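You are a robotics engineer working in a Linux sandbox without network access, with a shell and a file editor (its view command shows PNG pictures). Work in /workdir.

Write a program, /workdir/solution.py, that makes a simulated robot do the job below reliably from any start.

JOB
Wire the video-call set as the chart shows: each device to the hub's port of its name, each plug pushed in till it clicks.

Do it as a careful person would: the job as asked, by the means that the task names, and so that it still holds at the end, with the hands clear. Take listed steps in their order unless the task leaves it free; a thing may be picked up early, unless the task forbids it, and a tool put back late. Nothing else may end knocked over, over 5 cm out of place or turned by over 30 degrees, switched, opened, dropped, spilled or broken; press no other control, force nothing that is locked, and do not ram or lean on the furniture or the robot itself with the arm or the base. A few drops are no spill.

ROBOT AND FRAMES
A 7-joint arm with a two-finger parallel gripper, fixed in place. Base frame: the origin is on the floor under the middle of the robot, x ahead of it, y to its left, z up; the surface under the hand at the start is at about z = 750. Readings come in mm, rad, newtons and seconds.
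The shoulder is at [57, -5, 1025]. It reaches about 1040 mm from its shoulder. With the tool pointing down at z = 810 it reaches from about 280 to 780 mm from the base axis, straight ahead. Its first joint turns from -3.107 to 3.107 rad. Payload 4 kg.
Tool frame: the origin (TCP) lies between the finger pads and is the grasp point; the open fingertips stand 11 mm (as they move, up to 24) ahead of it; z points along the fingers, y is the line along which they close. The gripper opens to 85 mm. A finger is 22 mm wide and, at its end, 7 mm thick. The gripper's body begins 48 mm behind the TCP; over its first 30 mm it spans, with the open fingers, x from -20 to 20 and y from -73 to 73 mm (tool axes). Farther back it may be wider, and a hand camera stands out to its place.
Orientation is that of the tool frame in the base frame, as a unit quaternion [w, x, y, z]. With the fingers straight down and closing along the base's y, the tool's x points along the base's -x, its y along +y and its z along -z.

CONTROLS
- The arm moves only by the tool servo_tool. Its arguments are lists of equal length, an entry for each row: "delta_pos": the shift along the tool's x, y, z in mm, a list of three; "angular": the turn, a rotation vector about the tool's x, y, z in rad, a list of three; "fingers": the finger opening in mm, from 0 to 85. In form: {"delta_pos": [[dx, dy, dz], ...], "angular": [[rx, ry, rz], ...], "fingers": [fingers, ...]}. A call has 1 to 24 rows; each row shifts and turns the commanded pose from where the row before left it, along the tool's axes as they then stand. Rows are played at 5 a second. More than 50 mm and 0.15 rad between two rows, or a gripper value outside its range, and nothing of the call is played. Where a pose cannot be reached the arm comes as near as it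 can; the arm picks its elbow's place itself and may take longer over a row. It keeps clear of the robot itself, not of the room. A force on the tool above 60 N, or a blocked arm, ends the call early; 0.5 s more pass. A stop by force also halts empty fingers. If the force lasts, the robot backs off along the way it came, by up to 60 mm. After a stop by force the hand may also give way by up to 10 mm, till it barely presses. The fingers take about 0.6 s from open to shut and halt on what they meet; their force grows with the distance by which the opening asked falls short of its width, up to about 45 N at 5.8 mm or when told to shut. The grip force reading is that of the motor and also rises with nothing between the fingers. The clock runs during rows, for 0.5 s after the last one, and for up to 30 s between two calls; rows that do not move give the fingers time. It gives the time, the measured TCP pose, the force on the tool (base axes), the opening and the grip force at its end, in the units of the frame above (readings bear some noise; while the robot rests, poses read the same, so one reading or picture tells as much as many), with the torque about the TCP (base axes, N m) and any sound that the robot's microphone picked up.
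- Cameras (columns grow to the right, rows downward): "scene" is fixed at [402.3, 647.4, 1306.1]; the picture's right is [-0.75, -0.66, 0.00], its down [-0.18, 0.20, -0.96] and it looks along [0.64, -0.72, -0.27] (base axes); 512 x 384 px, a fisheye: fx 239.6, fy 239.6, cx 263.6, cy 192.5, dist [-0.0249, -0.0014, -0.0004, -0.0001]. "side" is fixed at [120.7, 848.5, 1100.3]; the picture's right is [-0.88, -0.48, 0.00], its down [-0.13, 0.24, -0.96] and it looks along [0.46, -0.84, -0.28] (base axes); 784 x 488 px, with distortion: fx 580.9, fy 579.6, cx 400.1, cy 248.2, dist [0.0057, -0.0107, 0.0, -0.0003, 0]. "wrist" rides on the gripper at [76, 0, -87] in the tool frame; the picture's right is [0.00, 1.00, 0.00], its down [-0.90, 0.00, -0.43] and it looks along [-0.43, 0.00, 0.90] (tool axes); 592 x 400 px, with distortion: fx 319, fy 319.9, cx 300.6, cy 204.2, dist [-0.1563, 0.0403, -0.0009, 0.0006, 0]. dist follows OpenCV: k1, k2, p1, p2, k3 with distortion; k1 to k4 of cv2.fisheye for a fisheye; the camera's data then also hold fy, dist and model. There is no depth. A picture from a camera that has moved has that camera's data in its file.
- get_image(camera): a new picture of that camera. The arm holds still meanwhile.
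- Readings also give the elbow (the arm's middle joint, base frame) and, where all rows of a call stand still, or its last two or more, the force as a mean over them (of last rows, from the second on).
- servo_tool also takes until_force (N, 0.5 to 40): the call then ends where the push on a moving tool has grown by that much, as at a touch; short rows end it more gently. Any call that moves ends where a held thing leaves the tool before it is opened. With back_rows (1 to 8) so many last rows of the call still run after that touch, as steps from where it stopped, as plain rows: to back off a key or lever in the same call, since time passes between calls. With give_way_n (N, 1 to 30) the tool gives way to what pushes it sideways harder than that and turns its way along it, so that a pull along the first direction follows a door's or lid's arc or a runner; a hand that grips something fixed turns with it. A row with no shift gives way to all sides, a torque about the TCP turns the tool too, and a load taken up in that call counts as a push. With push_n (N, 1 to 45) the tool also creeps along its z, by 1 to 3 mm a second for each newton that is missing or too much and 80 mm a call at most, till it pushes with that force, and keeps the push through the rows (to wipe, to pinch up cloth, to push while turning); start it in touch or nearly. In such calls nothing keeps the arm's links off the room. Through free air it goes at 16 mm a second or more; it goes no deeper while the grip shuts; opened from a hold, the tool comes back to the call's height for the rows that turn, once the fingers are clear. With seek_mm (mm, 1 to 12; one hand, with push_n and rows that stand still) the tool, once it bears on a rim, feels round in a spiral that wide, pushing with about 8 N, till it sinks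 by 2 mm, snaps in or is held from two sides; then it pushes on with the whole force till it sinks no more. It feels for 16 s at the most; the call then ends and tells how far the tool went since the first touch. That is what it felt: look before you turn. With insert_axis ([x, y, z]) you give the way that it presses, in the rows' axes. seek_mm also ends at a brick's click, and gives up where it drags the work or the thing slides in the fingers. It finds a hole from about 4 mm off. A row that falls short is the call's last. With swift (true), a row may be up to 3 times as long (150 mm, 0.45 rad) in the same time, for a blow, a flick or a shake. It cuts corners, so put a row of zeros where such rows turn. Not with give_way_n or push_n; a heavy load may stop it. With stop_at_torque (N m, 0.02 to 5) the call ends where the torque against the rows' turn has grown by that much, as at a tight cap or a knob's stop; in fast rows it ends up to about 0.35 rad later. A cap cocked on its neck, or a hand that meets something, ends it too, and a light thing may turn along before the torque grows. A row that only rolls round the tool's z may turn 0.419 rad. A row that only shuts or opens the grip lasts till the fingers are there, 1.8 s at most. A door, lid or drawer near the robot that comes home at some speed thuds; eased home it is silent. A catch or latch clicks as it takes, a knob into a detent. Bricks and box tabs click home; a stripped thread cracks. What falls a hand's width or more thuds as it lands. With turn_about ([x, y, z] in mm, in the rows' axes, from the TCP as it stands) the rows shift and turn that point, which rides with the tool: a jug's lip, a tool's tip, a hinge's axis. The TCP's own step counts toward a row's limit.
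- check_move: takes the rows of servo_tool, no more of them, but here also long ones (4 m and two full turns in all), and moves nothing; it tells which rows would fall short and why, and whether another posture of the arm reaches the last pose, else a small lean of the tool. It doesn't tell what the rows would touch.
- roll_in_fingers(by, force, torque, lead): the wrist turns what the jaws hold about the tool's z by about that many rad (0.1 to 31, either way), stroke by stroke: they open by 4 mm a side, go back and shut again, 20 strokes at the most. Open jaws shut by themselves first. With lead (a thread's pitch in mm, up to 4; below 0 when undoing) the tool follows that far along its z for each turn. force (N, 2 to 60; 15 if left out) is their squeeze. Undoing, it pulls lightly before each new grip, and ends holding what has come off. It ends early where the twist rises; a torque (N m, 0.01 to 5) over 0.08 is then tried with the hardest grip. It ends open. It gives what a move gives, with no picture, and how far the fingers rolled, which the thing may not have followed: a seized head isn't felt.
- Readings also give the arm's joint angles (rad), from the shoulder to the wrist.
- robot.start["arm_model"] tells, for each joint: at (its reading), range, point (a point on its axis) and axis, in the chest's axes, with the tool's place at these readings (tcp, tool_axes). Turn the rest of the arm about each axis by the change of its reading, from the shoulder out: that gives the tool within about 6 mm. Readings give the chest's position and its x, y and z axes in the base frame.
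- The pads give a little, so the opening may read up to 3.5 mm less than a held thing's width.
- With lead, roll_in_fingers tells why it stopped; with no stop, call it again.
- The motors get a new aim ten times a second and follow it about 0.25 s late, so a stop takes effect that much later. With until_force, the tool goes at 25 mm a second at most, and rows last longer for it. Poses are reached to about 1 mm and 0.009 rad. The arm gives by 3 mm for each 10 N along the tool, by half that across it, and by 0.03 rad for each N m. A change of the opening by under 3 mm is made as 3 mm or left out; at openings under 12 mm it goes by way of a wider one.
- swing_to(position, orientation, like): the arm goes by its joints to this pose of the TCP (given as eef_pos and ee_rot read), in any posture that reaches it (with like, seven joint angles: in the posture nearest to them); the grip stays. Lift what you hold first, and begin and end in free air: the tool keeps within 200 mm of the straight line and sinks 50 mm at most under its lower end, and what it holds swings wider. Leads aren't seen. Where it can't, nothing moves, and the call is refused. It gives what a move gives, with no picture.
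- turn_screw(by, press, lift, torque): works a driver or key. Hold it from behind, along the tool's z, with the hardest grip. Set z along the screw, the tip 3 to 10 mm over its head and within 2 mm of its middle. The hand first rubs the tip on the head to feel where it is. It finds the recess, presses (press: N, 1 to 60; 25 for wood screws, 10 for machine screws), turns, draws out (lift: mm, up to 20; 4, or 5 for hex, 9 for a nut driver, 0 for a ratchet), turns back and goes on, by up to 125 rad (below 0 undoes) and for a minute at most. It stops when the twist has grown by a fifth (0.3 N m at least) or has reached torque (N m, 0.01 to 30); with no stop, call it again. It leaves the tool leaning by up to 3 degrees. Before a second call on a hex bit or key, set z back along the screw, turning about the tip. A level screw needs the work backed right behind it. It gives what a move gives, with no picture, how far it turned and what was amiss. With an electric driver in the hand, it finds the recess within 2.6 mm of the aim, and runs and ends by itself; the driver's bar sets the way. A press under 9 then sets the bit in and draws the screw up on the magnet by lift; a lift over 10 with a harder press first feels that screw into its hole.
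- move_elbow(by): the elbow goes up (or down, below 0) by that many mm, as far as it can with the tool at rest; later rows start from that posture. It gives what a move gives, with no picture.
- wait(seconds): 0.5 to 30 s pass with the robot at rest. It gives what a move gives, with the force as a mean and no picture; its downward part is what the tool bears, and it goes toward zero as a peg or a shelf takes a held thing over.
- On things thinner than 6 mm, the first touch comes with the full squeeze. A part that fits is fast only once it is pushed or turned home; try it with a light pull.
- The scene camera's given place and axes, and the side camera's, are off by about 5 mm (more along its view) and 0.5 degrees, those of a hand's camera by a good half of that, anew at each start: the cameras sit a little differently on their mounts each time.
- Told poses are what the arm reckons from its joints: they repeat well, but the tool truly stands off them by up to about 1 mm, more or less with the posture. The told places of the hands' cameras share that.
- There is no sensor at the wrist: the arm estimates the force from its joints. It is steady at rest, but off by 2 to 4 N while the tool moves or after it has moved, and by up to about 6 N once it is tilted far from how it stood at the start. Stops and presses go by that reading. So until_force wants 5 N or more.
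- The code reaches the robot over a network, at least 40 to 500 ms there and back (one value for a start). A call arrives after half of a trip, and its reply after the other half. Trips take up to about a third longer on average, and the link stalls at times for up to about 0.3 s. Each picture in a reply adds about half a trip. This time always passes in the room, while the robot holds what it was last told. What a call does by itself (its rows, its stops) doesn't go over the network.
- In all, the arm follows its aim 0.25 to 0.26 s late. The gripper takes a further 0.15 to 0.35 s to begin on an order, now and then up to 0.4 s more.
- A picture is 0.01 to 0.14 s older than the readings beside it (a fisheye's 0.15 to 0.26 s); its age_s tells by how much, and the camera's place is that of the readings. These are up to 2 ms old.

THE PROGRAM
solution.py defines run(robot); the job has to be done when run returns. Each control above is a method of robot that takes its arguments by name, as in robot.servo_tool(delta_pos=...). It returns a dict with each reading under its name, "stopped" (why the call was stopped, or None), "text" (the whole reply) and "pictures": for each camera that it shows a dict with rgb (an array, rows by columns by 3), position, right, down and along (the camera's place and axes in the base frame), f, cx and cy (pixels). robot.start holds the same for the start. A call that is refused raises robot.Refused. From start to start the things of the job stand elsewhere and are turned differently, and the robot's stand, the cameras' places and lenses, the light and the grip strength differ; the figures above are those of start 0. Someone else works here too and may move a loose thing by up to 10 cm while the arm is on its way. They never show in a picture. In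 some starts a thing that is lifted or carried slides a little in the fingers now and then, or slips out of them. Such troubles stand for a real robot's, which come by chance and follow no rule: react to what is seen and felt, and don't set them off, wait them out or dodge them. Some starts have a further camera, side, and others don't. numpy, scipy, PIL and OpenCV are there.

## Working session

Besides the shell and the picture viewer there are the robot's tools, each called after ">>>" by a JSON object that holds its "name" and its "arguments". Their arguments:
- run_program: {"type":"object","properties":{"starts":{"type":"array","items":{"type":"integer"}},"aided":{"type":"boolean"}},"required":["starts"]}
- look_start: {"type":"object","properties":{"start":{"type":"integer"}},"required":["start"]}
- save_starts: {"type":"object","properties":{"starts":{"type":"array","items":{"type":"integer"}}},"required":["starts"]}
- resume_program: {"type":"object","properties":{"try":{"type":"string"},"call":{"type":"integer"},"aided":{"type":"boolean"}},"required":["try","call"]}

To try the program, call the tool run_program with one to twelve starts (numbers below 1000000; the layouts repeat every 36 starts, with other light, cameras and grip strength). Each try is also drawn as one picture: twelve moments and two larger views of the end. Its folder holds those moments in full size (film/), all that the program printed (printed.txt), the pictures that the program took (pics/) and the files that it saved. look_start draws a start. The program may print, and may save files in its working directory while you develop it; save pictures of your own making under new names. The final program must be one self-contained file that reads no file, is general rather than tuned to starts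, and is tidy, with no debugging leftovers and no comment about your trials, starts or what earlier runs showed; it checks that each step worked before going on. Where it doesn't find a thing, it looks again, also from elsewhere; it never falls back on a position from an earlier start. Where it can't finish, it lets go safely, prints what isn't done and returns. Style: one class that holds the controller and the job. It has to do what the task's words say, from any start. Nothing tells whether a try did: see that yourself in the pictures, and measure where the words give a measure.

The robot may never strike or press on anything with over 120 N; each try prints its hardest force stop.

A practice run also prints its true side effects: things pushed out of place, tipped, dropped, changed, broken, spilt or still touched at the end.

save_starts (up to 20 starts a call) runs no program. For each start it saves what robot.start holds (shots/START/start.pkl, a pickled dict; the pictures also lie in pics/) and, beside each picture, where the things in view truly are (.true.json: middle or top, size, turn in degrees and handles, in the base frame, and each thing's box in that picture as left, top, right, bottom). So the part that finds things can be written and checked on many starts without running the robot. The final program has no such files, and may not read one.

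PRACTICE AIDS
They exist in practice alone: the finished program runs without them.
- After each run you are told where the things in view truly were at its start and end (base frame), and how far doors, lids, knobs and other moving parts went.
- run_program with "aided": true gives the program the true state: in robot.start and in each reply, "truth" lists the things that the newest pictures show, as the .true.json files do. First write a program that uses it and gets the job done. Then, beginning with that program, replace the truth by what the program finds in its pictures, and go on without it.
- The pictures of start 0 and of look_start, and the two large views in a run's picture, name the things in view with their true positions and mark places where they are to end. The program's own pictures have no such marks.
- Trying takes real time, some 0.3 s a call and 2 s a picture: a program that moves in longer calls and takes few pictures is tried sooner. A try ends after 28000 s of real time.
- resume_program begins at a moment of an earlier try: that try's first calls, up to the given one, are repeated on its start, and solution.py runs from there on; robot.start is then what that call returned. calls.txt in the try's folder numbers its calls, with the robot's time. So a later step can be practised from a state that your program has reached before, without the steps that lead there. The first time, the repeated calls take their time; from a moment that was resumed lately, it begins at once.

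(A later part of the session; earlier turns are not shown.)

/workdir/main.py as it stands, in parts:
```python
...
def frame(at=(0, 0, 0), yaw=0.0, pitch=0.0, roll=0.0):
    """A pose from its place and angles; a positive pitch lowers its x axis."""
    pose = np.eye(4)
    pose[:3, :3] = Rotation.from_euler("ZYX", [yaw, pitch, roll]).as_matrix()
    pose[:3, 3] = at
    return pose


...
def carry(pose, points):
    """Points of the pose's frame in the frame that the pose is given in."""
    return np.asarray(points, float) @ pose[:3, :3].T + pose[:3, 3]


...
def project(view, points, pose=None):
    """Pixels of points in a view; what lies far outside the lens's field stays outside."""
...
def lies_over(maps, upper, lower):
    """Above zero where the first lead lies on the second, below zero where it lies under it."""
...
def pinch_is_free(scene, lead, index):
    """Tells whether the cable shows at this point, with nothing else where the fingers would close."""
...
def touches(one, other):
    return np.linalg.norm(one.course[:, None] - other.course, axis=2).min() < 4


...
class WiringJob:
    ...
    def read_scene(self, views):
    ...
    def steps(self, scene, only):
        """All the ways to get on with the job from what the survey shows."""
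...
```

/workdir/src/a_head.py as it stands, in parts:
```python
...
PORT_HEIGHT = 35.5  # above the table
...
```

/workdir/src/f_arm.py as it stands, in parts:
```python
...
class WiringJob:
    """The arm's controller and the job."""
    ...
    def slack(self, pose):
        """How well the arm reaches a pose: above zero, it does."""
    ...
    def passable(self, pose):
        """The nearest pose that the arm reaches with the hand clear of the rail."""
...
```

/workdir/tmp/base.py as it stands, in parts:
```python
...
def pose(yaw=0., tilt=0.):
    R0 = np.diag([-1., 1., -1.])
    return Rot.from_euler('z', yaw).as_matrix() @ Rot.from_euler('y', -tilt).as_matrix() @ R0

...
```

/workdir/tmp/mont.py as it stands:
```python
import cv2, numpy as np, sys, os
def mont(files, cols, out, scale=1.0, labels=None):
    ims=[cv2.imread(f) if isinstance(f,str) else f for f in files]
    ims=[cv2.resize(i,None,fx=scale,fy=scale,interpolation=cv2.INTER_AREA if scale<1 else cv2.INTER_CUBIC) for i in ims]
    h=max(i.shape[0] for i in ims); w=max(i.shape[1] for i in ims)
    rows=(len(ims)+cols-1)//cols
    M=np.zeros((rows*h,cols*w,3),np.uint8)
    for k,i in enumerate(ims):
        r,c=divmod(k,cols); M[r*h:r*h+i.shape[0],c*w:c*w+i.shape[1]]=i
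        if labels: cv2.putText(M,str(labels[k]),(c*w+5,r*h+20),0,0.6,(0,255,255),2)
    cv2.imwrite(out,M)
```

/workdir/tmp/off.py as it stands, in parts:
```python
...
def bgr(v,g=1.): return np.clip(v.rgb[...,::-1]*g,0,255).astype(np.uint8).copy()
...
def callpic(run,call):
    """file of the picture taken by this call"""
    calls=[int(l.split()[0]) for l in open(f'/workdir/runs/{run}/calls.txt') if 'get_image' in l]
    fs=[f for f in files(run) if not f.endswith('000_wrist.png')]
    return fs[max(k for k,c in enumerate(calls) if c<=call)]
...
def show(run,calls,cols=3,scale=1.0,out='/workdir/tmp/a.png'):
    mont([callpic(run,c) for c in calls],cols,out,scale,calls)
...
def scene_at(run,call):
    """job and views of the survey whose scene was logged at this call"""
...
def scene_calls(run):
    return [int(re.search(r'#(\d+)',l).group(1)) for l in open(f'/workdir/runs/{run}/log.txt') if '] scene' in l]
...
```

View /workdir/tmp/a.png

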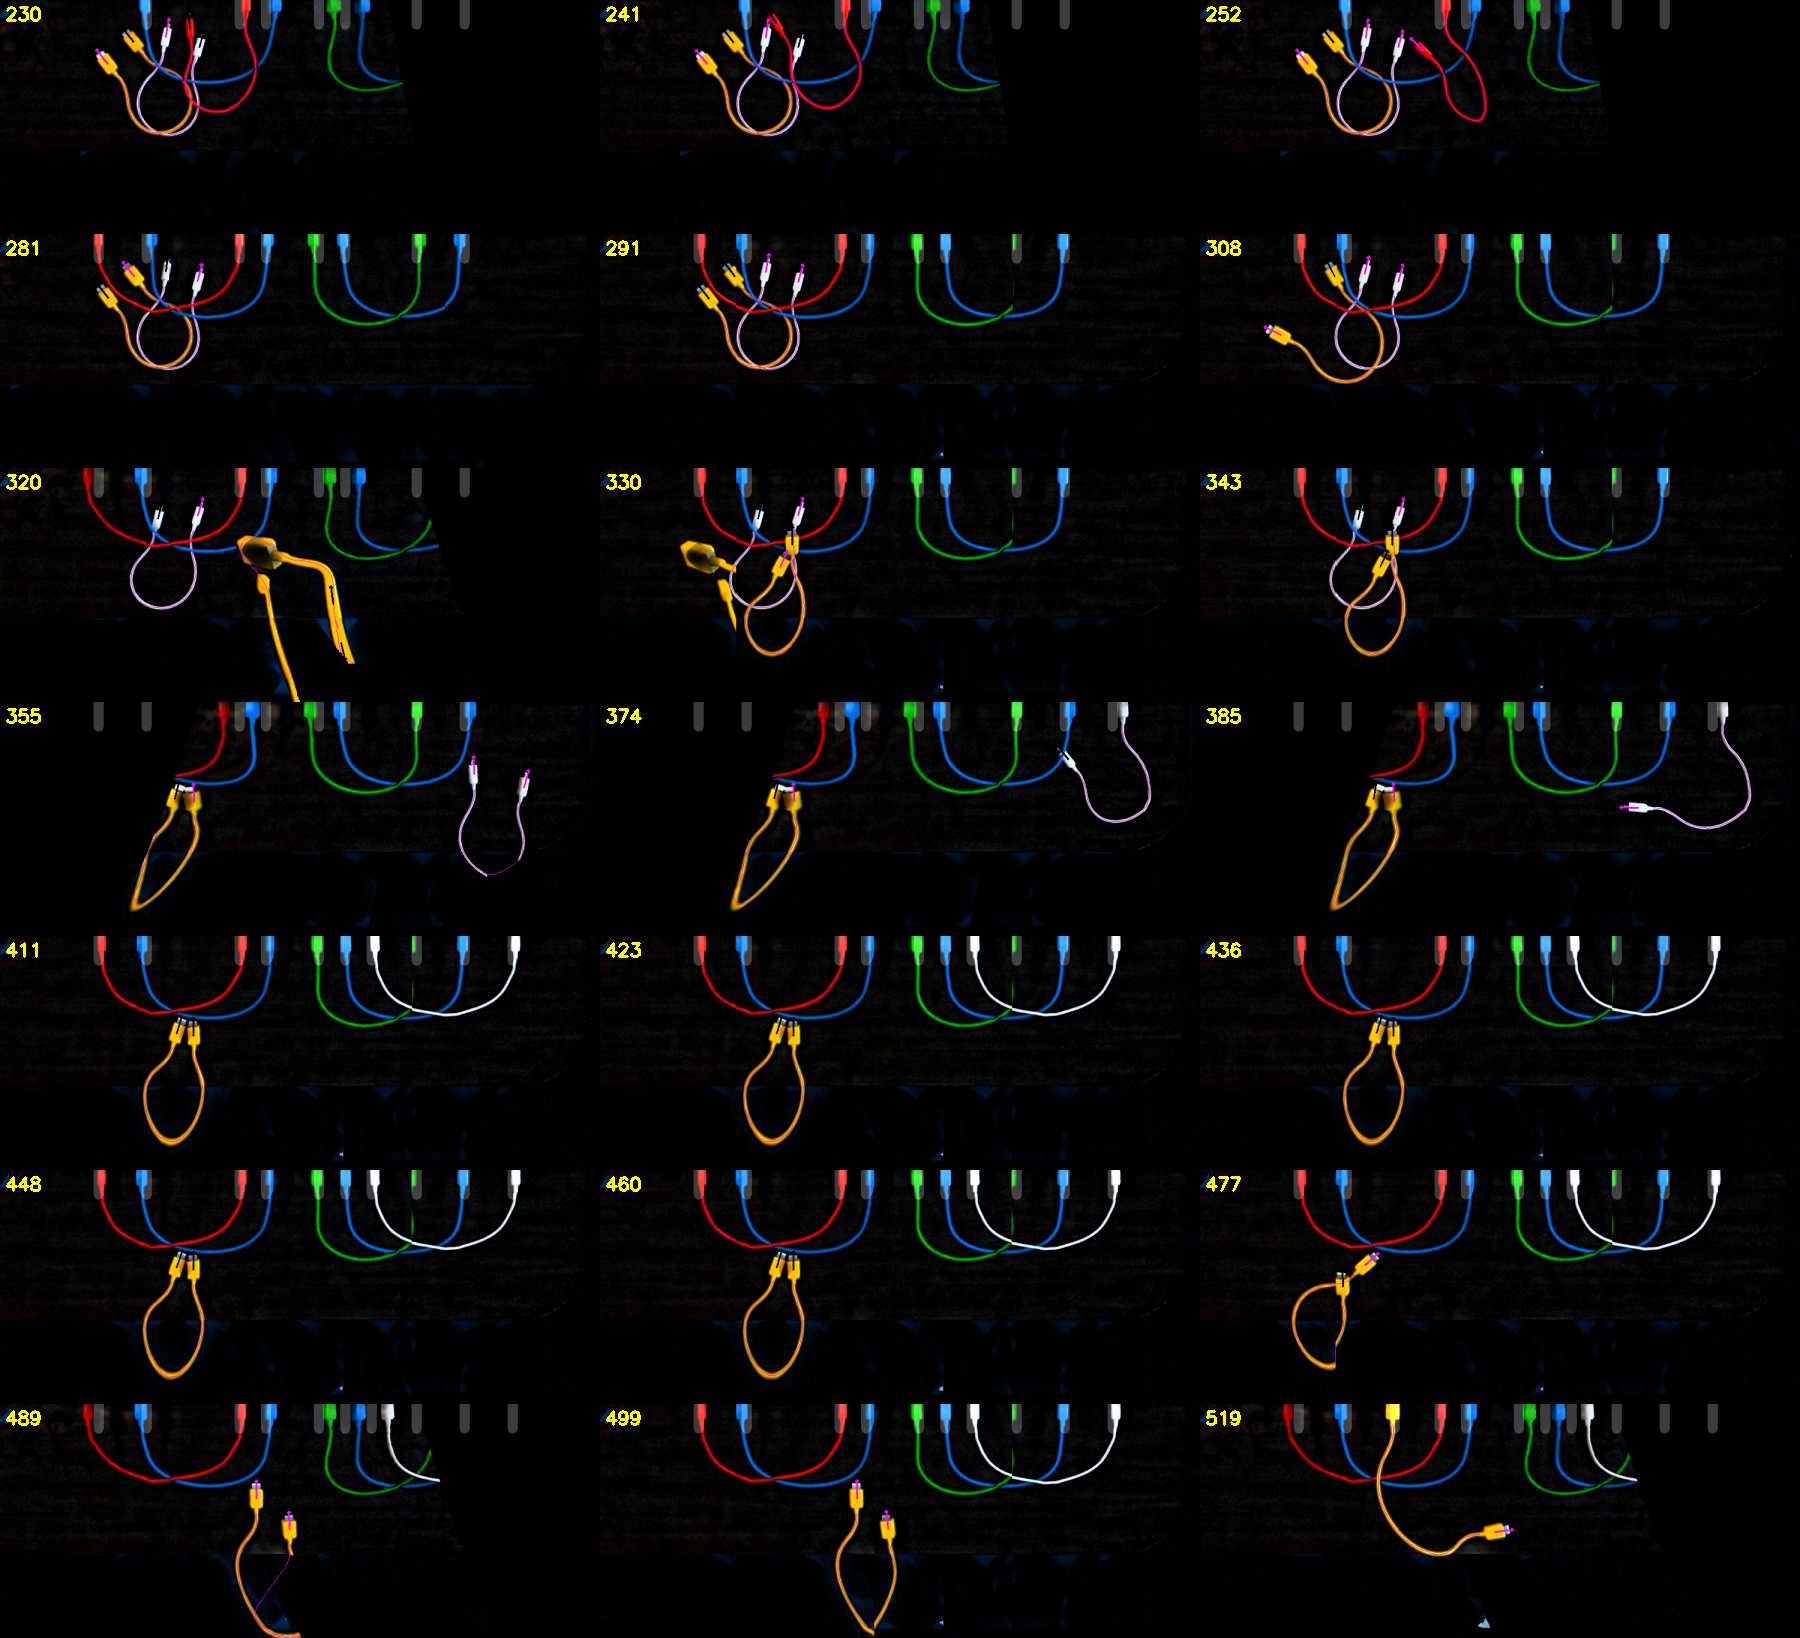

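View /workdir/tmp/b.png

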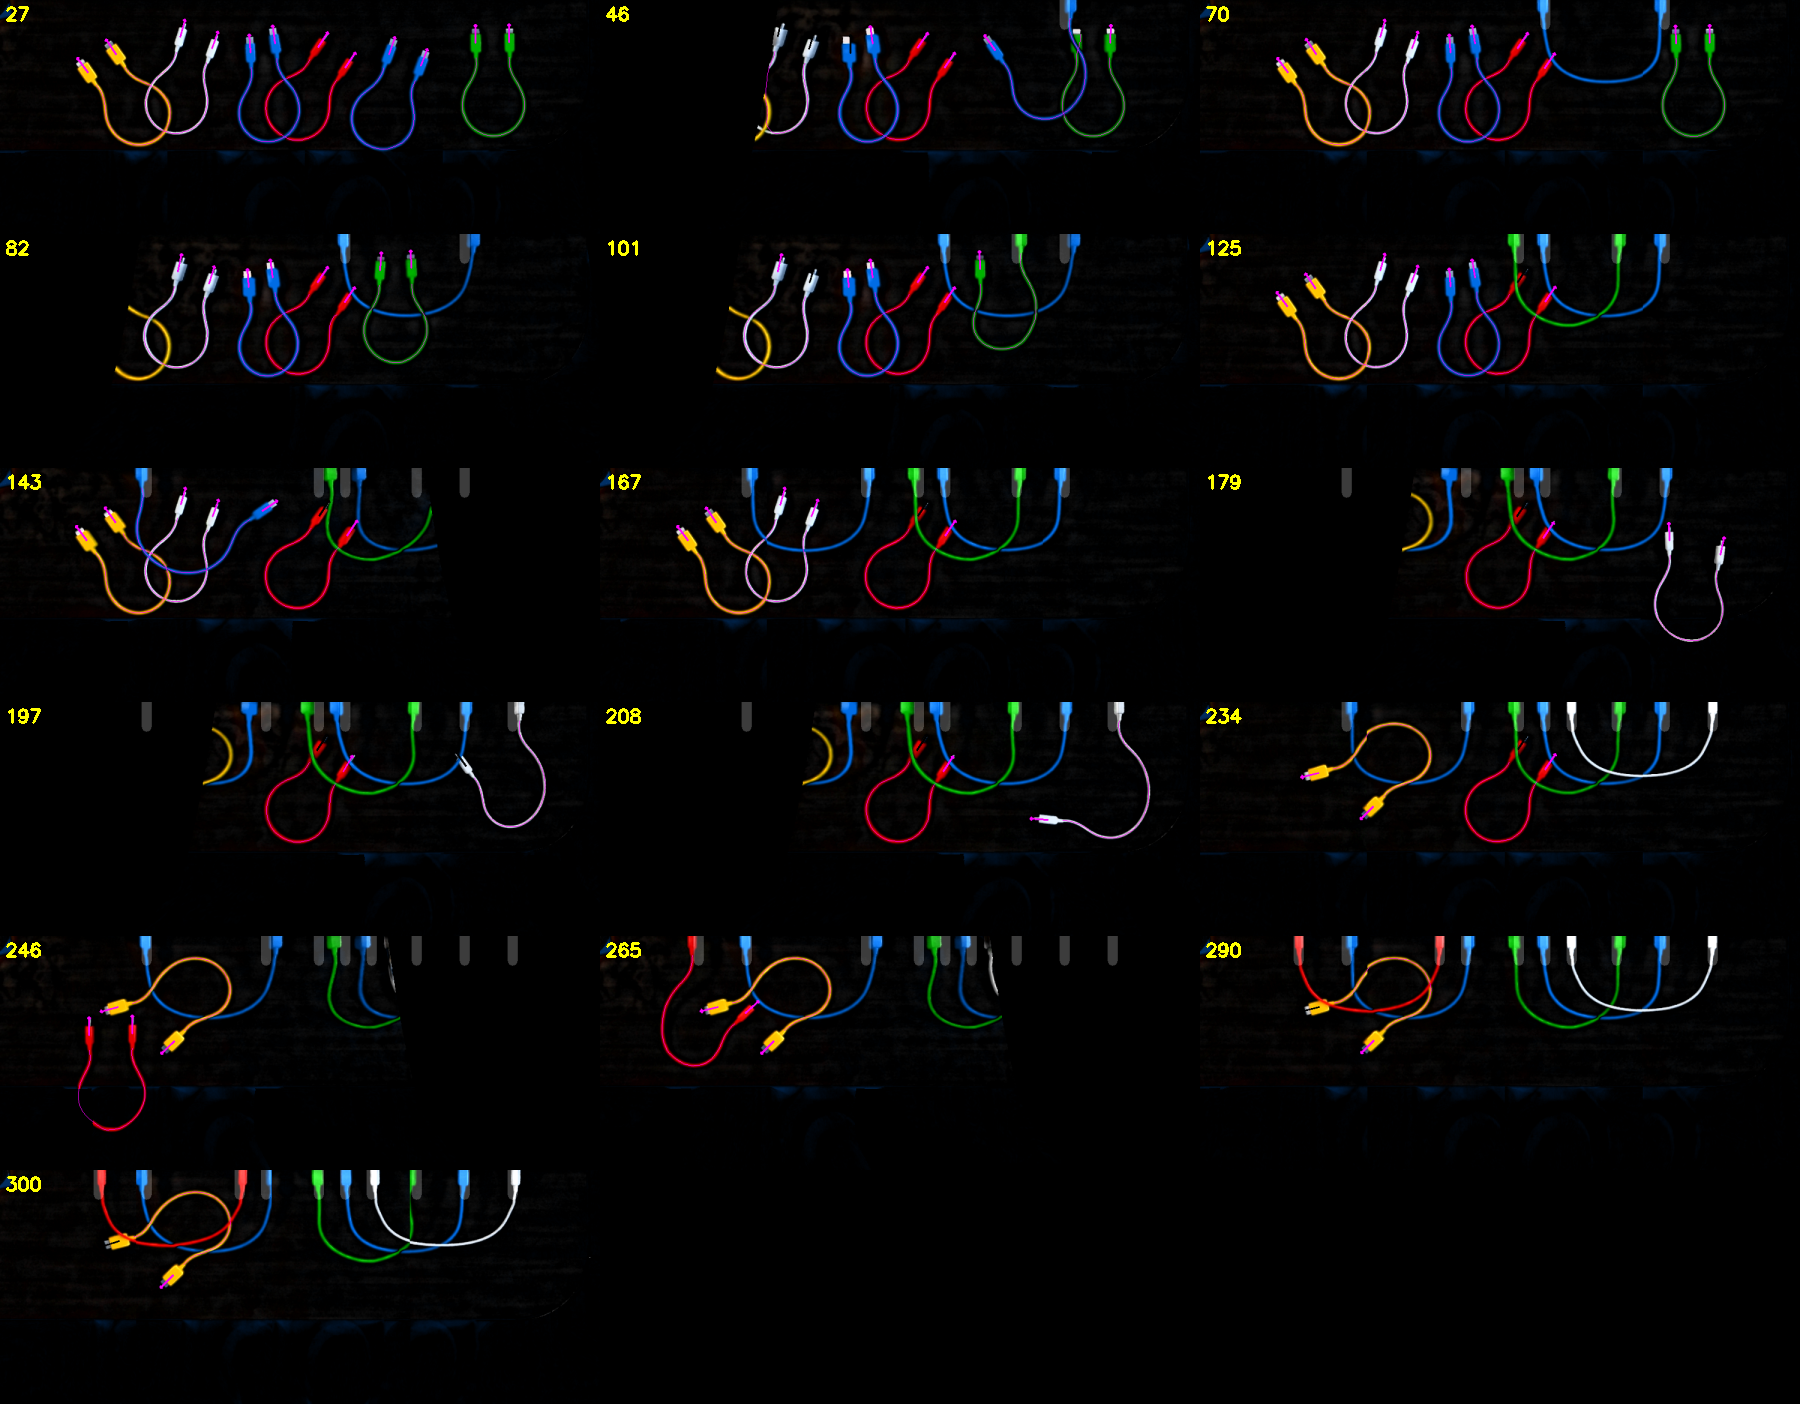

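```bash
cd /workdir && awk -F'#' '{split($2,a,"]"); if ((a[1]>=308 && a[1]<=332) || (a[1]>=505 && a[1]<=545)) print}' runs/024_start4/log.txt | cut -c1-190 | grep -v checkp | head -50; cd tmp; python3 -c "
from off import *
show('024_start4',[310,320,323,325,332,413,425,438,479],3,1.0)"
```

```text
[522 #308] joints [-0.372, 0.159, 0.03, 1.747, -0.047, 1.141, 0.421]
[522 #308] scene [('yellow', [([-170.0, 376.0], 1.1, 1.3), ([-70.0, 285.0], 0.5, 1.1)], 67, ['CAMERA'], None), ('white', [([-80.0, 179.0], -0.3, 1.3), ([-67.0, 235.0], -0.2, 1.3)], 67, ['POW
[522 #308] steps [(6.6, 'carry', 'yellow', 'CAMERA'), (6.8, 'carry', 'white', 'POWER'), (12.7, 'tug', 'white', None), (12.8, 'tug', 'yellow', None)] (35.0, array([-152.5,   52.5]), 0.0, True
[528 #310] pinch yellow [-244.  251.] shift [0.5 0.2] 0.87
[532 #313] pinched 2.4 45.7 [1.52 0.17 2.48]
[540 #315] carried 2.4 [-0.1  -0.14  0.22]
[552 #320] joints [0.574, 0.391, -0.253, 1.449, 0.178, 1.251, -0.857]
[552 #320] scene [('yellow', [([-292.0, -60.0], -2.9, 1.1)], 77, ['CAMERA'], None), ('yellow', [([-228.0, -46.0], 0.1, 1.0)], 18, ['CAMERA'], None), ('white', [([-80.0, 180.0], -0.3, 1.3), (
[552 #320] steps [] []
[552 #320] SETBACK there is no good way to go on from this view
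[564 #330] joints [-0.297, 0.155, 0.119, 1.752, -0.065, 1.145, 0.436]
[564 #330] scene [('yellow', [([-128.0, 189.0], 0.0, 1.1), ([-166.0, 210.0], -0.4, 1.1)], 70, ['CAMERA'], None), ('white', [([-79.0, 178.0], -0.3, 1.2), ([-86.0, 246.0], -0.2, 1.0)], 67, ['P
[564 #330] steps [(7.0, 'carry', 'yellow', 'CAMERA'), (8.0, 'carry', 'white', 'POWER'), (12.3, 'tug', 'yellow', None), (13.6, 'tug', 'white', None)] (-2.5, array([-175.,   45.]), 0.0, True)
[570 #332] pinch yellow [-307.  208.] shift [7.2 3.6] 0.0
[570 #332] SETBACK the yellow lead isn't where it was
[876 #506] in hand [ 1.002 -1.156 -0.     0.    -0.     0.005] 0.84 free [ 0.121  0.002 -0.786 -0.001 -0.024  0.001] 0.81 rail [ 0.164  0.056 -0.187 -0.     0.    -0.   ] 106
[881 #509] probe 0.3 1 tip [ 1.1 -0.   0.7] F [-1.7 -2.2  0.7]
[882 #510]   push [ 6.  -0.3  1.2] tip [ 2.6 -0.6  0.9] F [-7.2 -4.3  1.3] rot [-0.003 -0.009 -0.003] 20.0 []
[884 #511]   push [10.  -0.8  2. ] tip [ 3.3 -0.9  0.8] F [-13.   -4.8   2.2] rot [-0.005 -0.015 -0.006] 20.0 []
[885 #512]   push [14.  -1.3  3. ] tip [ 4.7 -0.7  0.6] F [-15.5  -3.1   2. ] rot [-0.004 -0.021 -0.008] 20.0 []
[887 #513]   push [18.  -1.7  4. ] tip [ 8.7 -1.1  0.7] F [-18.5  -2.3   2. ] rot [-0.006 -0.021 -0.008] 20.0 ['snap']
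[891 #517] seat yellow 185.0 0.0 0.93
[893 #519] joints [0.963, 0.37, 0.328, 1.471, -0.065, 1.234, -0.637]
[893 #519] scene [('yellow', [([-214.0, 18.0], -1.4, 1.2)], 71, ['CAMERA'], 185.0)]
[893 #519] steps [(0.0, 'plug', 'yellow', 'CAMERA'), (1.3, 'tug', 'yellow', 'CAMERA')] None
[898 #521] take yellow [-214.   18.] -1.43 tilt 0.6 moved [2.5 1. ] 1.27 share 0.94
[901 #523] gap 20.0 45.4 [0.56 0.58 2.02] [-0.281  0.35  -0.455  0.003  0.003 -0.001]
[906 #526] in hand [ 0.972 -1.223 -0.     0.    -0.     0.01 ] 0.84 free [ 0.211 -0.03   0.4    0.001 -0.071  0.006] 0.84 rail [ 0.267 -0.037  0.186 -0.     0.    -0.001] 141
[909 #528] probe 0.3 1 tip [ 0.5  0.2 -0.3] F [-1.4 -0.7 -1.6]
[916 #533] probe 0.3 3 tip [0.4 0.5 2.8] F [ 0.3 -0.2  1.2]
[920 #536] probe 0.3 -1 tip [ 3.1 -1.  -1.9] F [-0.   0.2 -0.1]
[921 #537]   push [6.  0.  1.1] tip [ 3.1 -1.  -1.8] F [-10.   -1.1  -0.5] rot [-0.002 -0.011 -0.001] 20.0 []
[923 #538]   push [10.  -0.1  1.7] tip [ 4.4 -0.7 -1.5] F [-14.6  -0.8  -0.1] rot [-0.001 -0.015 -0.003] 20.0 []
[924 #539]   push [14.  -0.2  2.4] tip [ 8.3 -0.8 -1.6] F [-14.6   0.3  -1.5] rot [-0.001 -0.017 -0.004] 20.0 ['snap']
[930 #544] seat yellow 22.0 0.5 0.92
```

View /workdir/tmp/a.png

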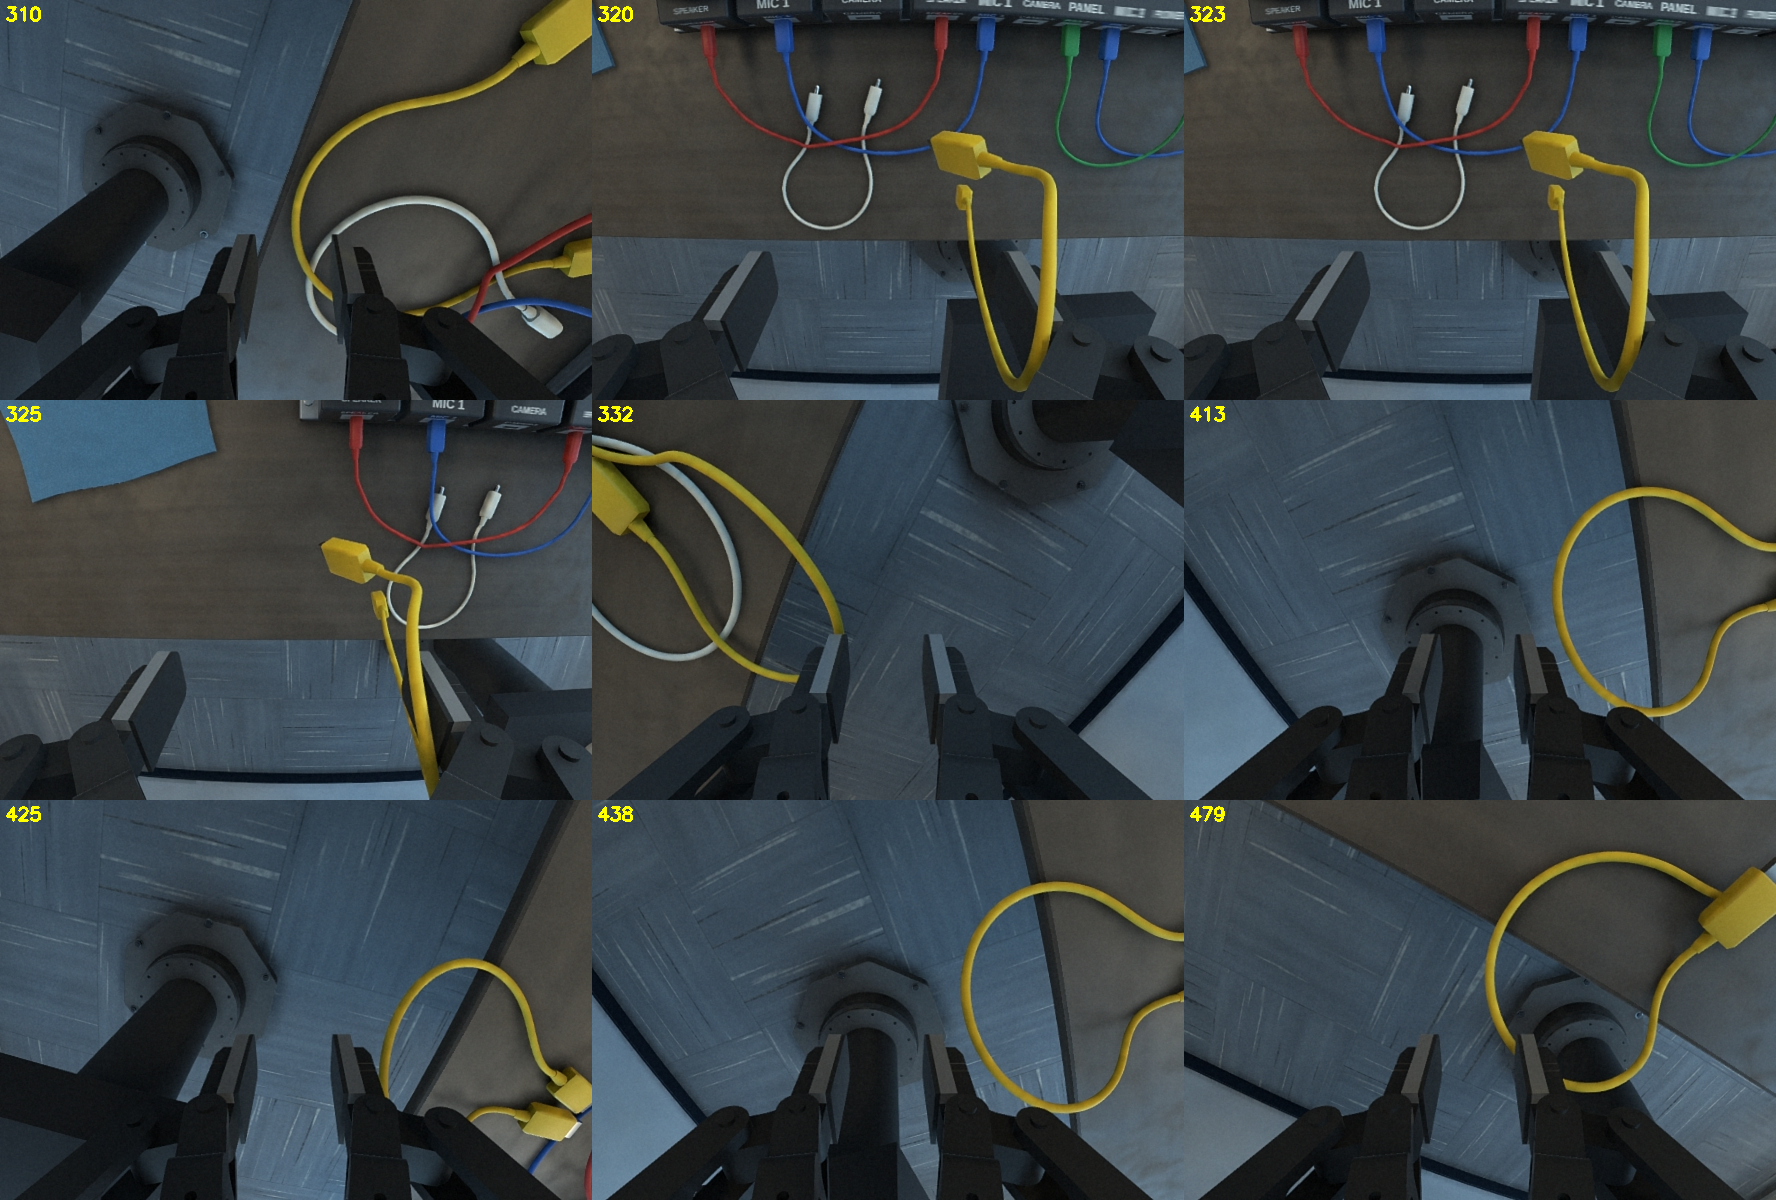

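```bash
cd /workdir/tmp && cat > t3.py <<'EOF'
from off import *
WiringJob.note=lambda self,*a: None
def shift_lead(self,lead,index,poses,pause,goal):
    for p in poses:
        print(p[:3,3].round(), 'rail',carry(np.linalg.inv(self.rail),p[:3,3]).round(),'z',p[:3,2].round(2),'y',p[:3,1].round(2),round(self.slack(p)))
    b=poses[-1]@frame((0,0,-55)); self.fingers=18.; print('back',b[:3,3].round(),self.slack(b),self.passable(b)[:3,3].round())
WiringJob.shift_lead=shift_lead
j,vs=scene_at('024_start4',308)
s=j.read_scene(vs)
st=sorted(j.steps(s,None),key=lambda x:x.cost)
print([(round(x.cost,1),x.name,x.lead.colour) for x in st]); st[0].take()
j,vs=scene_at('024_start20',290)
s=j.read_scene(vs); l=s.leads[0]
print([(p.at,p.yaw) for p in l.plugs],[i for i in range(3,len(l.cable)-2) if pinch_is_free(s,l,i)])
EOF
python3 t3.py; sed -n 308,320p ../runs/024_start4/calls.txt | cut -c1-200
```

```text
[(np.float64(6.6), 'carry', 'yellow'), (np.float64(6.8), 'carry', 'white'), (np.float64(11.3), 'tug', 'yellow'), (np.float64(12.7), 'tug', 'white')]
[317. 401. 774.] rail [-244.  251.  -12.] z [ 0.  0. -1.] y [0.94 0.34 0.  ] 230
[318. 402. 804.] rail [-244.  252.   19.] z [ 0.  0. -1.] y [0.94 0.34 0.  ] 232
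[325. 411. 871.] rail [-237.  260.   85.] z [ 0.  0. -1.] y [0.94 0.34 0.  ] 205
[338. 428. 925.] rail [-224.  278.  140.] z [ 0.  0. -1.] y [0.94 0.34 0.  ] 167
[355. 451. 962.] rail [-206.  301.  177.] z [ 0.  0. -1.] y [0.94 0.34 0.  ] 125
[377. 480. 976.] rail [-185.  330.  191.] z [ 0.  0. -1.] y [0.94 0.34 0.  ] 87
[ 377.  480. 1041.] rail [-185.  330.  256.] z [ 0.  0. -1.] y [0.94 0.34 0.  ] 58
[ 422.  203. 1041.] rail [-140.   53.  256.] z [ 0.  0. -1.] y [ 1. -0.  0.] 127
[ 462.  203. 1031.] rail [-100.   52.  246.] z [ 0.  0. -1.] y [ 1. -0.  0.] 126
[462. 203. 974.] rail [-100.   53.  189.] z [ 0.  0. -1.] y [ 1. -0.  0.] 160
[411. 203. 966.] rail [-150.   52.  181.] z [ 0.  0. -1.] y [ 1. -0.  0.] 174
[359. 203. 942.] rail [-202.   52.  157.] z [ 0.  0. -1.] y [ 1. -0.  0.] 176
[317. 203. 903.] rail [-245.   53.  117.] z [ 0.  0. -1.] y [ 1. -0.  0.] 126
[287. 203. 852.] rail [-275.   53.   66.] z [ 0.  0. -1.] y [ 1. -0.  0.] 83
[272. 203. 786.] rail [-289.   52.    0.] z [ 0.  0. -1.] y [ 1. -0.  0.] 52
back [272. 203. 841.] 68.86991416213363 [272. 203. 841.]
[(array([-175.,  220.]), 2.3589280275926283), (array([-118.5,  310.5]), 1.8298621771937622)] [29, 30, 31, 32, 33, 34, 35, 36, 37, 38, 39, 40, 41, 42, 43, 44, 45, 46, 47, 48, 49, 50, 51]
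308 522.0 s get_image
309 527.6 s servo_tool
310 527.8 s get_image
311 529.6 s servo_tool
312 530.9 s servo_tool
313 532.5 s servo_tool
314 538.0 s servo_tool
315 540.4 s servo_tool
316 545.1 s servo_tool
317 546.7 s servo_tool
318 548.1 s servo_tool
319 552.0 s servo_tool
320 552.1 s get_image
```

```bash
cd /workdir/tmp && cat > t4.py <<'EOF'
from off import *
import itertools
WiringJob.note=lambda self,*a: None
tiles=[]
for r in [f'017_start{s}' for s in range(10)]+[f'024_start{s}' for s in range(10,21)]:
    c=scene_calls(r)[0]
    j,vs=scene_at(r,c)
    if not j.home and len(vs)>4: vs=vs[-4:]
    s=j.read_scene(vs)
    for a,b in itertools.combinations(s.leads,2):
        if touches(a,b):
            x=lies_over(s.maps,a,b)
            d=np.linalg.norm(a.course[:,None]-b.course,axis=2); p=a.course[np.argmin(d.min(1))]
            P=carry(j.rail,(*p,4-PORT_HEIGHT)); v=min(vs,key=lambda v:abs(v.pose[1,3]-P[1])); u=project(v,P)
            t=cv2.resize(cv2.getRectSubPix(bgr(v),(50,50),tuple(map(float,u))),(150,150),interpolation=cv2.INTER_CUBIC)
            top,bot=(a,b) if x>0 else (b,a)
            cv2.putText(t,f'{r[9:]} {top.colour[0]}>{bot.colour[0]} {abs(x):.2f}',(2,14),0,0.45,(255,0,255),1); tiles.append(t)
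while len(tiles)%10: tiles.append(tiles[0]*0)
cv2.imwrite('a.png',np.vstack([np.hstack(tiles[i:i+10]) for i in range(0,len(tiles),10)]))
EOF
python3 t4.py
```

```text
(no output)
```

View /workdir/tmp/a.png

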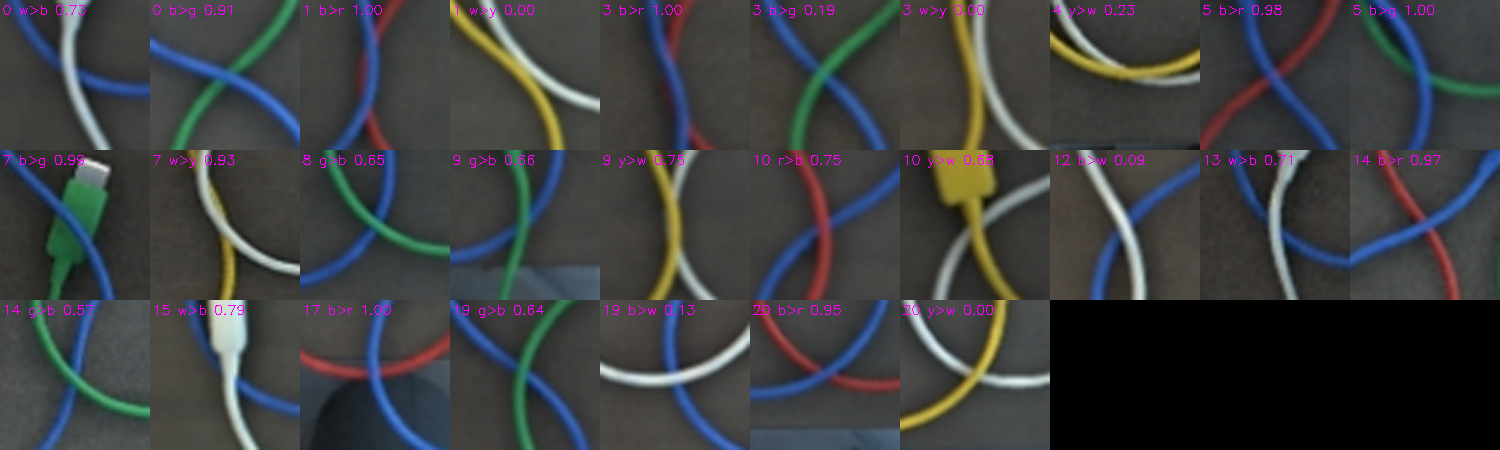

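```bash
cd /workdir && awk -F'#' '{split($2,a,"]"); if ((a[1]>=300 && a[1]<=336)) print}' runs/024_start15/log.txt | cut -c1-170 | grep -v checkp | head -40;  awk -F'#' '{split($2,a,"]"); if ((a[1]>=280 && a[1]<=296)) print}' runs/024_start18/log.txt | cut -c1-170 | grep -v checkp; grep -c unwound runs/024*/log.txt | tr '\n' ' '; grep -h "seat.* [2-9]\.[0-9] 0" runs/024*/log.txt
```

```text
[591 #301] take yellow [-55. 126.] -0.06 tilt 0.6 moved [-0.5 -0.5] 1.17 share 0.92
[596 #303] gap 19.9 33.2 [0.   0.14 2.14] [0.09  0.496 0.372 0.002 0.001 0.004]
[600 #306] in hand [ 1.494 -0.771  0.     0.    -0.    -0.001] 0.91 free [ 0.186 -0.014  0.17  -0.    -0.062 -0.   ] 0.91 rail [ 0.103  0.025  0.217  0.     0.    -0.   ]
[604 #308] probe 0.3 1 tip [1.2 0.7 0.4] F [-1.   1.3 -0.4]
[606 #309]   push [6.  0.2 1. ] tip [1.2 0.5 0.9] F [-11.4   1.1   2.2] rot [-0.001 -0.008 -0.002] 19.9 []
[608 #310]   push [10.   0.3  2. ] tip [1.2 0.5 0.9] F [-15.9   1.4   2.6] rot [-0.001 -0.015 -0.004] 19.9 []
[610 #311]   push [14.   0.5  3. ] tip [1.4 0.1 0.2] F [-22.8   1.2   2.5] rot [-0.003 -0.023 -0.003] 19.9 []
[611 #312]   push [18.   0.6  4.1] tip [ 1.6  0.  -0.6] F [-29.    0.4   3.3] rot [-0.002 -0.031 -0.007] 19.9 []
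[618 #316] probe 0.3 3 tip [ 1.7 -0.1  1.6] F [-0.8 -0.8  0.2]
[620 #317]   push [ 6.  -0.1  1.1] tip [ 1.8 -0.1  1.7] F [-10.8  -0.6   1.4] rot [-0.001 -0.012 -0.003] 19.9 []
[622 #318]   push [10.  -0.2  2. ] tip [ 1.8 -0.2  1.7] F [-18.4  -0.4   3.9] rot [-0.001 -0.02  -0.004] 19.9 []
[623 #319]   push [14.  -0.2  3.2] tip [ 1.8 -0.1  1.6] F [-24.5  -0.2   5.3] rot [ 0.002 -0.029 -0.006] 19.9 []
[630 #323] probe 0.3 -1 tip [ 1.8  0.7 -2. ] F [-0.2 -0.2 -0.8]
[632 #324]   push [ 6. -0.  1.] tip [ 1.7  0.6 -1.8] F [-9.6  0.4  0.8] rot [ 0.001 -0.01  -0.002] 19.9 []
[634 #325]   push [10.   0.   1.8] tip [ 1.8  0.6 -2. ] F [-16.3   1.8   1.6] rot [-0.    -0.018 -0.006] 19.9 []
[635 #326]   push [14.   0.2  2.7] tip [ 1.9  0.6 -3. ] F [-23.5   1.    2.8] rot [-0.    -0.027 -0.006] 19.9 []
[637 #327]   push [18.   0.4  3.8] tip [ 2.1  0.8 -3.7] F [-26.8   1.4   3. ] rot [-0.002 -0.033 -0.007] 19.9 []
[639 #328]   push [22.   0.5  4.8] tip [ 2.3  0.7 -4.3] F [-32.8   0.9   2.7] rot [-0.004 -0.044 -0.007] 19.9 []
[640 #329]   push [26.   0.6  5.9] tip [ 7.8  0.7 -3.6] F [-30.4   0.2   0.4] rot [-0.002 -0.041 -0.009] 19.9 []
[642 #330]   push [30.   0.6  6.7] tip [ 7.9  0.6 -3.8] F [-37.    0.    1.9] rot [-0.002 -0.048 -0.009] 20.3 []
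[647 #334] seat yellow 22.0 -2.2 0.02
[647 #334] SETBACK the yellow plug isn't in its port
[484 #281] seat yellow 22.0 4.5 0.93
[491 #285]   push [6.  0.1 1.1] tip [ 2.5 -0.4 -1.2] F [-6.2  2.1 -0. ] rot [-0.001 -0.01   0.002] 0.0 []
[492 #286]   push [10.   0.3  1.8] tip [ 3.  -0.7 -1.9] F [-11.2   1.8  -0. ] rot [-0.005 -0.016  0.003] 0.0 []
[494 #287]   push [14.   0.6  2.5] tip [ 4.3 -0.7 -3.1] F [-15.8   2.3  -0.6] rot [-0.002 -0.027  0.001] 0.0 []
[495 #288]   push [18.   0.8  3.2] tip [ 5.3 -0.6 -3.4] F [-19.    1.9  -1.6] rot [-0.004 -0.033  0.001] 0.0 []
[497 #289]   push [22.   1.1  3.7] tip [ 5.8 -0.8 -4.5] F [-24.5   2.6  -1.3] rot [-0.005 -0.039 -0.003] 0.0 []
[498 #290]   push [26.   1.4  4.3] tip [ 5.9 -0.8 -5.2] F [-30.3   2.2   0.7] rot [-0.006 -0.046 -0.001] 0.0 []
[500 #291]   push [30.   1.6  5.1] tip [31.3  0.4  5.9] F [-17.3   1.9   2.5] rot [-0.    -0.002  0.002] 0.0 []
[500 #292]    STOP 'stopped in row 1: the held thing left the tool; the commanded pose is now the measured one' eef_pos: [532.6, 21.6, 808.6] / contact_force: [0.0, 2.8, 
[505 #296] seat yellow 22.0 -0.0 0.0
[505 #296] SETBACK the yellow plug isn't in its port
runs/024_start10/log.txt:7 runs/024_start11/log.txt:7 runs/024_start12/log.txt:10 runs/024_start13/log.txt:9 runs/024_start14/log.txt:4 runs/024_start15/log.txt:6 runs/024_start16/log.txt:4 runs/024_start17/log.txt:11 runs/024_start18/log.txt:13 runs/024_start19/log.txt:10 runs/024_start20/log.txt:3 runs/024_start4/log.txt:14 [413 #246] seat yellow 185.0 4.3 0.93
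[182 #112] seat yellow 185.0 5.1 0.93
[228 #146] seat yellow 22.0 4.7 0.93
[484 #281] seat yellow 22.0 4.5 0.93
```

```bash
cd /workdir && awk -F'#' '{split($2,a,"]"); if ((a[1]>=262 && a[1]<=281)) print}' runs/024_start18/log.txt | cut -c1-150 | grep -v checkp; for x in "413 246" "182 112" "228 146"; do set -- $x; f=$(grep -l "^\[$1 #$2\] seat" runs/024*/log.txt); echo $f; grep -A9 "^\[$1 #$2\] seat" $f | cut -c1-140; done; cd tmp; python3 -c "
from off import *
mont([callpic('024_start15',306),callpic('024_start15',334),callpic('024_start18',267),callpic('024_start18',281),callpic('024_start18',296),callpic('024_start18',306)],3,'a.png',1.0,list(range(6)))"
```

```text
[457 #263] gap 20.1 44.3 [ 0.87  3.98 -0.23] [ 0.827 -0.143  0.106 -0.001 -0.003  0.003]
[461 #266] in hand [0.023 0.277 0.    0.    0.    0.014] 0.77 free [-0.144 -0.043  0.715  0.001  0.041  0.007] 0.77 rail [-0.036 -0.364 -0.029 -0.    
[465 #268] probe 0.3 1 tip [1.6 0.4 1.1] F [-0.3 -0.4  0.2]
[466 #269]   push [ 6.  -0.1  1.1] tip [1.9 0.3 1.1] F [-9.8 -0.1  3.2] rot [-0.002 -0.01  -0.001] 20.1 []
[468 #270]   push [10.  -0.1  2.2] tip [3.3 0.7 0.9] F [-12.7   1.4   3.4] rot [-0.002 -0.015 -0.002] 20.1 []
[470 #271]   push [14.   0.1  3.3] tip [3.6 0.8 0.8] F [-18.3   1.6   4.3] rot [-0.002 -0.023 -0.003] 20.1 []
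[471 #272]   push [18.   0.3  4.6] tip [4.1 0.5 0.7] F [-21.8   1.5   5.4] rot [-0.004 -0.031 -0.001] 20.1 []
[472 #273]   push [22.   0.5  5.9] tip [5.  0.8 0.7] F [-25.3   0.5   4.2] rot [-0.007 -0.037  0.   ] 20.1 []
[474 #274]   push [26.   0.5  7.2] tip [5.2 0.9 0.4] F [-32.1   1.6   4.8] rot [-0.006 -0.047 -0.004] 20.1 []
[476 #275]   push [30.   0.7  8.5] tip [7.6 0.5 0.1] F [-33.2   1.4   4.1] rot [-0.008 -0.049 -0.002] 20.1 []
[477 #276]   push [34.   0.9  9.7] tip [11.6  0.5  0.5] F [-32.9   0.9   1.3] rot [-0.008 -0.051 -0.002] 20.1 []
[479 #277]   push [38.   1.  10.5] tip [14.6  1.   0.4] F [-34.7   1.4   0.9] rot [-0.007 -0.053 -0.008] 20.1 []
[484 #281] seat yellow 22.0 4.5 0.93
runs/024_start12/log.txt
[413 #246] seat yellow 185.0 4.3 0.93
[420 #250]   push [6.  0.  1.1] tip [ 1.9 -0.6 -0.6] F [-11.    0.2   1.1] rot [ 0.    -0.004 -0.006] 6.3 []
[421 #251]   push [10.   0.   1.9] tip [ 1.9 -0.7 -0.7] F [-17.2  -0.3   0.9] rot [-0.001 -0.009 -0.009] 6.3 []
[423 #252]   push [14.   0.   2.8] tip [ 6.  -0.3 -0.3] F [-20.   -0.6  -0.8] rot [ 0.002 -0.013 -0.01 ] 6.3 ['snap']
[428 #257] seat yellow 185.0 0.2 0.92
[428 #257] checkpoint [-265.0, -185.0, -66.0, -22.0, 66.0, 185.0, 265.0]
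[431 #259] joints [0.778, -0.068, 0.367, 2.021, 0.147, 0.956, -0.478]
[433 #260] unwound [ 0.778 -0.068  0.367  2.021  0.147  0.956 -0.478] [0.183, 0.312, -0.087, 1.604, 0.03, 1.227, -0.278]
[433 #260] scene [('red', [([-86.0, -14.0], -0.3, 1.2), ([-102.0, -68.0], -0.3, 1.2)], 67, ['SPEAKER'], None), ('yellow', [([-66.0, 110.0], 
[433 #260] steps [(0.0, 'plug', 'yellow', 'CAMERA'), (1.6, 'tug', 'yellow', 'CAMERA')] None
runs/024_start14/log.txt
[182 #112] seat yellow 185.0 5.1 0.93
[189 #116]   push [6.  0.  1.2] tip [ 1.3  0.6 -1.1] F [-12.4   0.9   0.9] rot [-0.    -0.007 -0.004] 6.0 []
[190 #117]   push [10.   0.1  2. ] tip [ 2.4 -0.3 -1.4] F [-15.8   0.1  -1. ] rot [-0.005 -0.013 -0.004] 6.0 []
[192 #118]   push [14.   0.1  2.6] tip [ 6.2 -0.3 -0.5] F [-18.4   1.3   2.7] rot [-0.005 -0.013 -0.004] 6.0 ['snap']
[197 #123] seat yellow 185.0 0.6 0.92
[197 #123] checkpoint [66.0, 185.0, 265.0]
[200 #125] joints [0.031, 0.188, -0.3, 1.756, 0.159, 0.974, -0.391]
[200 #125] scene [('red', [([-66.0, -94.0], 0.1, 1.1), ([-59.0, -150.0], 0.1, 1.1)], 67, ['SPEAKER'], None), ('blue', [([-88.0, -214.0], -0.
[200 #125] steps [(0.0, 'plug', 'yellow', 'CAMERA'), (1.6, 'tug', 'yellow', 'CAMERA')] None
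[203 #127] take yellow [-54. 110.] -0.11 tilt 0.6 moved [-0.5  0. ] 1.21 share 0.84
runs/024_start14/log.txt
[228 #146] seat yellow 22.0 4.7 0.93
[235 #150]   push [6.  0.  1.1] tip [ 2.2 -0.  -0.7] F [-10.   -0.    1.5] rot [-0.004 -0.007  0.003] 5.6 []
[236 #151]   push [10.  0.  2.] tip [ 2.4 -0.6 -1.1] F [-16.9   0.4   1.6] rot [-0.005 -0.012  0.002] 5.6 []
[238 #152]   push [14.  0.  3.] tip [ 6.5 -1.3 -1.6] F [-17.4   0.1   0.6] rot [-0.007 -0.016  0.001] 5.6 ['snap']
[244 #157] seat yellow 22.0 0.2 0.92
[244 #157] checkpoint [22.0, 66.0, 185.0, 265.0]
[257 #165] joints [-1.22, 0.569, -0.766, 1.339, 0.271, 1.164, 0.499]
[257 #165] scene [('red', [([-65.0, -94.0], 0.1, 1.1), ([-58.0, -150.0], 0.1, 1.1)], 67, ['SPEAKER'], None), ('blue', [([-118.0, -254.0], -0
[257 #165] steps [(7.5, 'plug', 'blue', 'MIC 2'), (7.9, 'carry', 'green', 'PANEL'), (8.5, 'carry', 'red', 'SPEAKER'), (8.9, 'carry', 'white'
[262 #167] take blue [-118. -254.] -0.67 tilt 0.6 moved [ 0. -1.] 1.16 share 0.93
```

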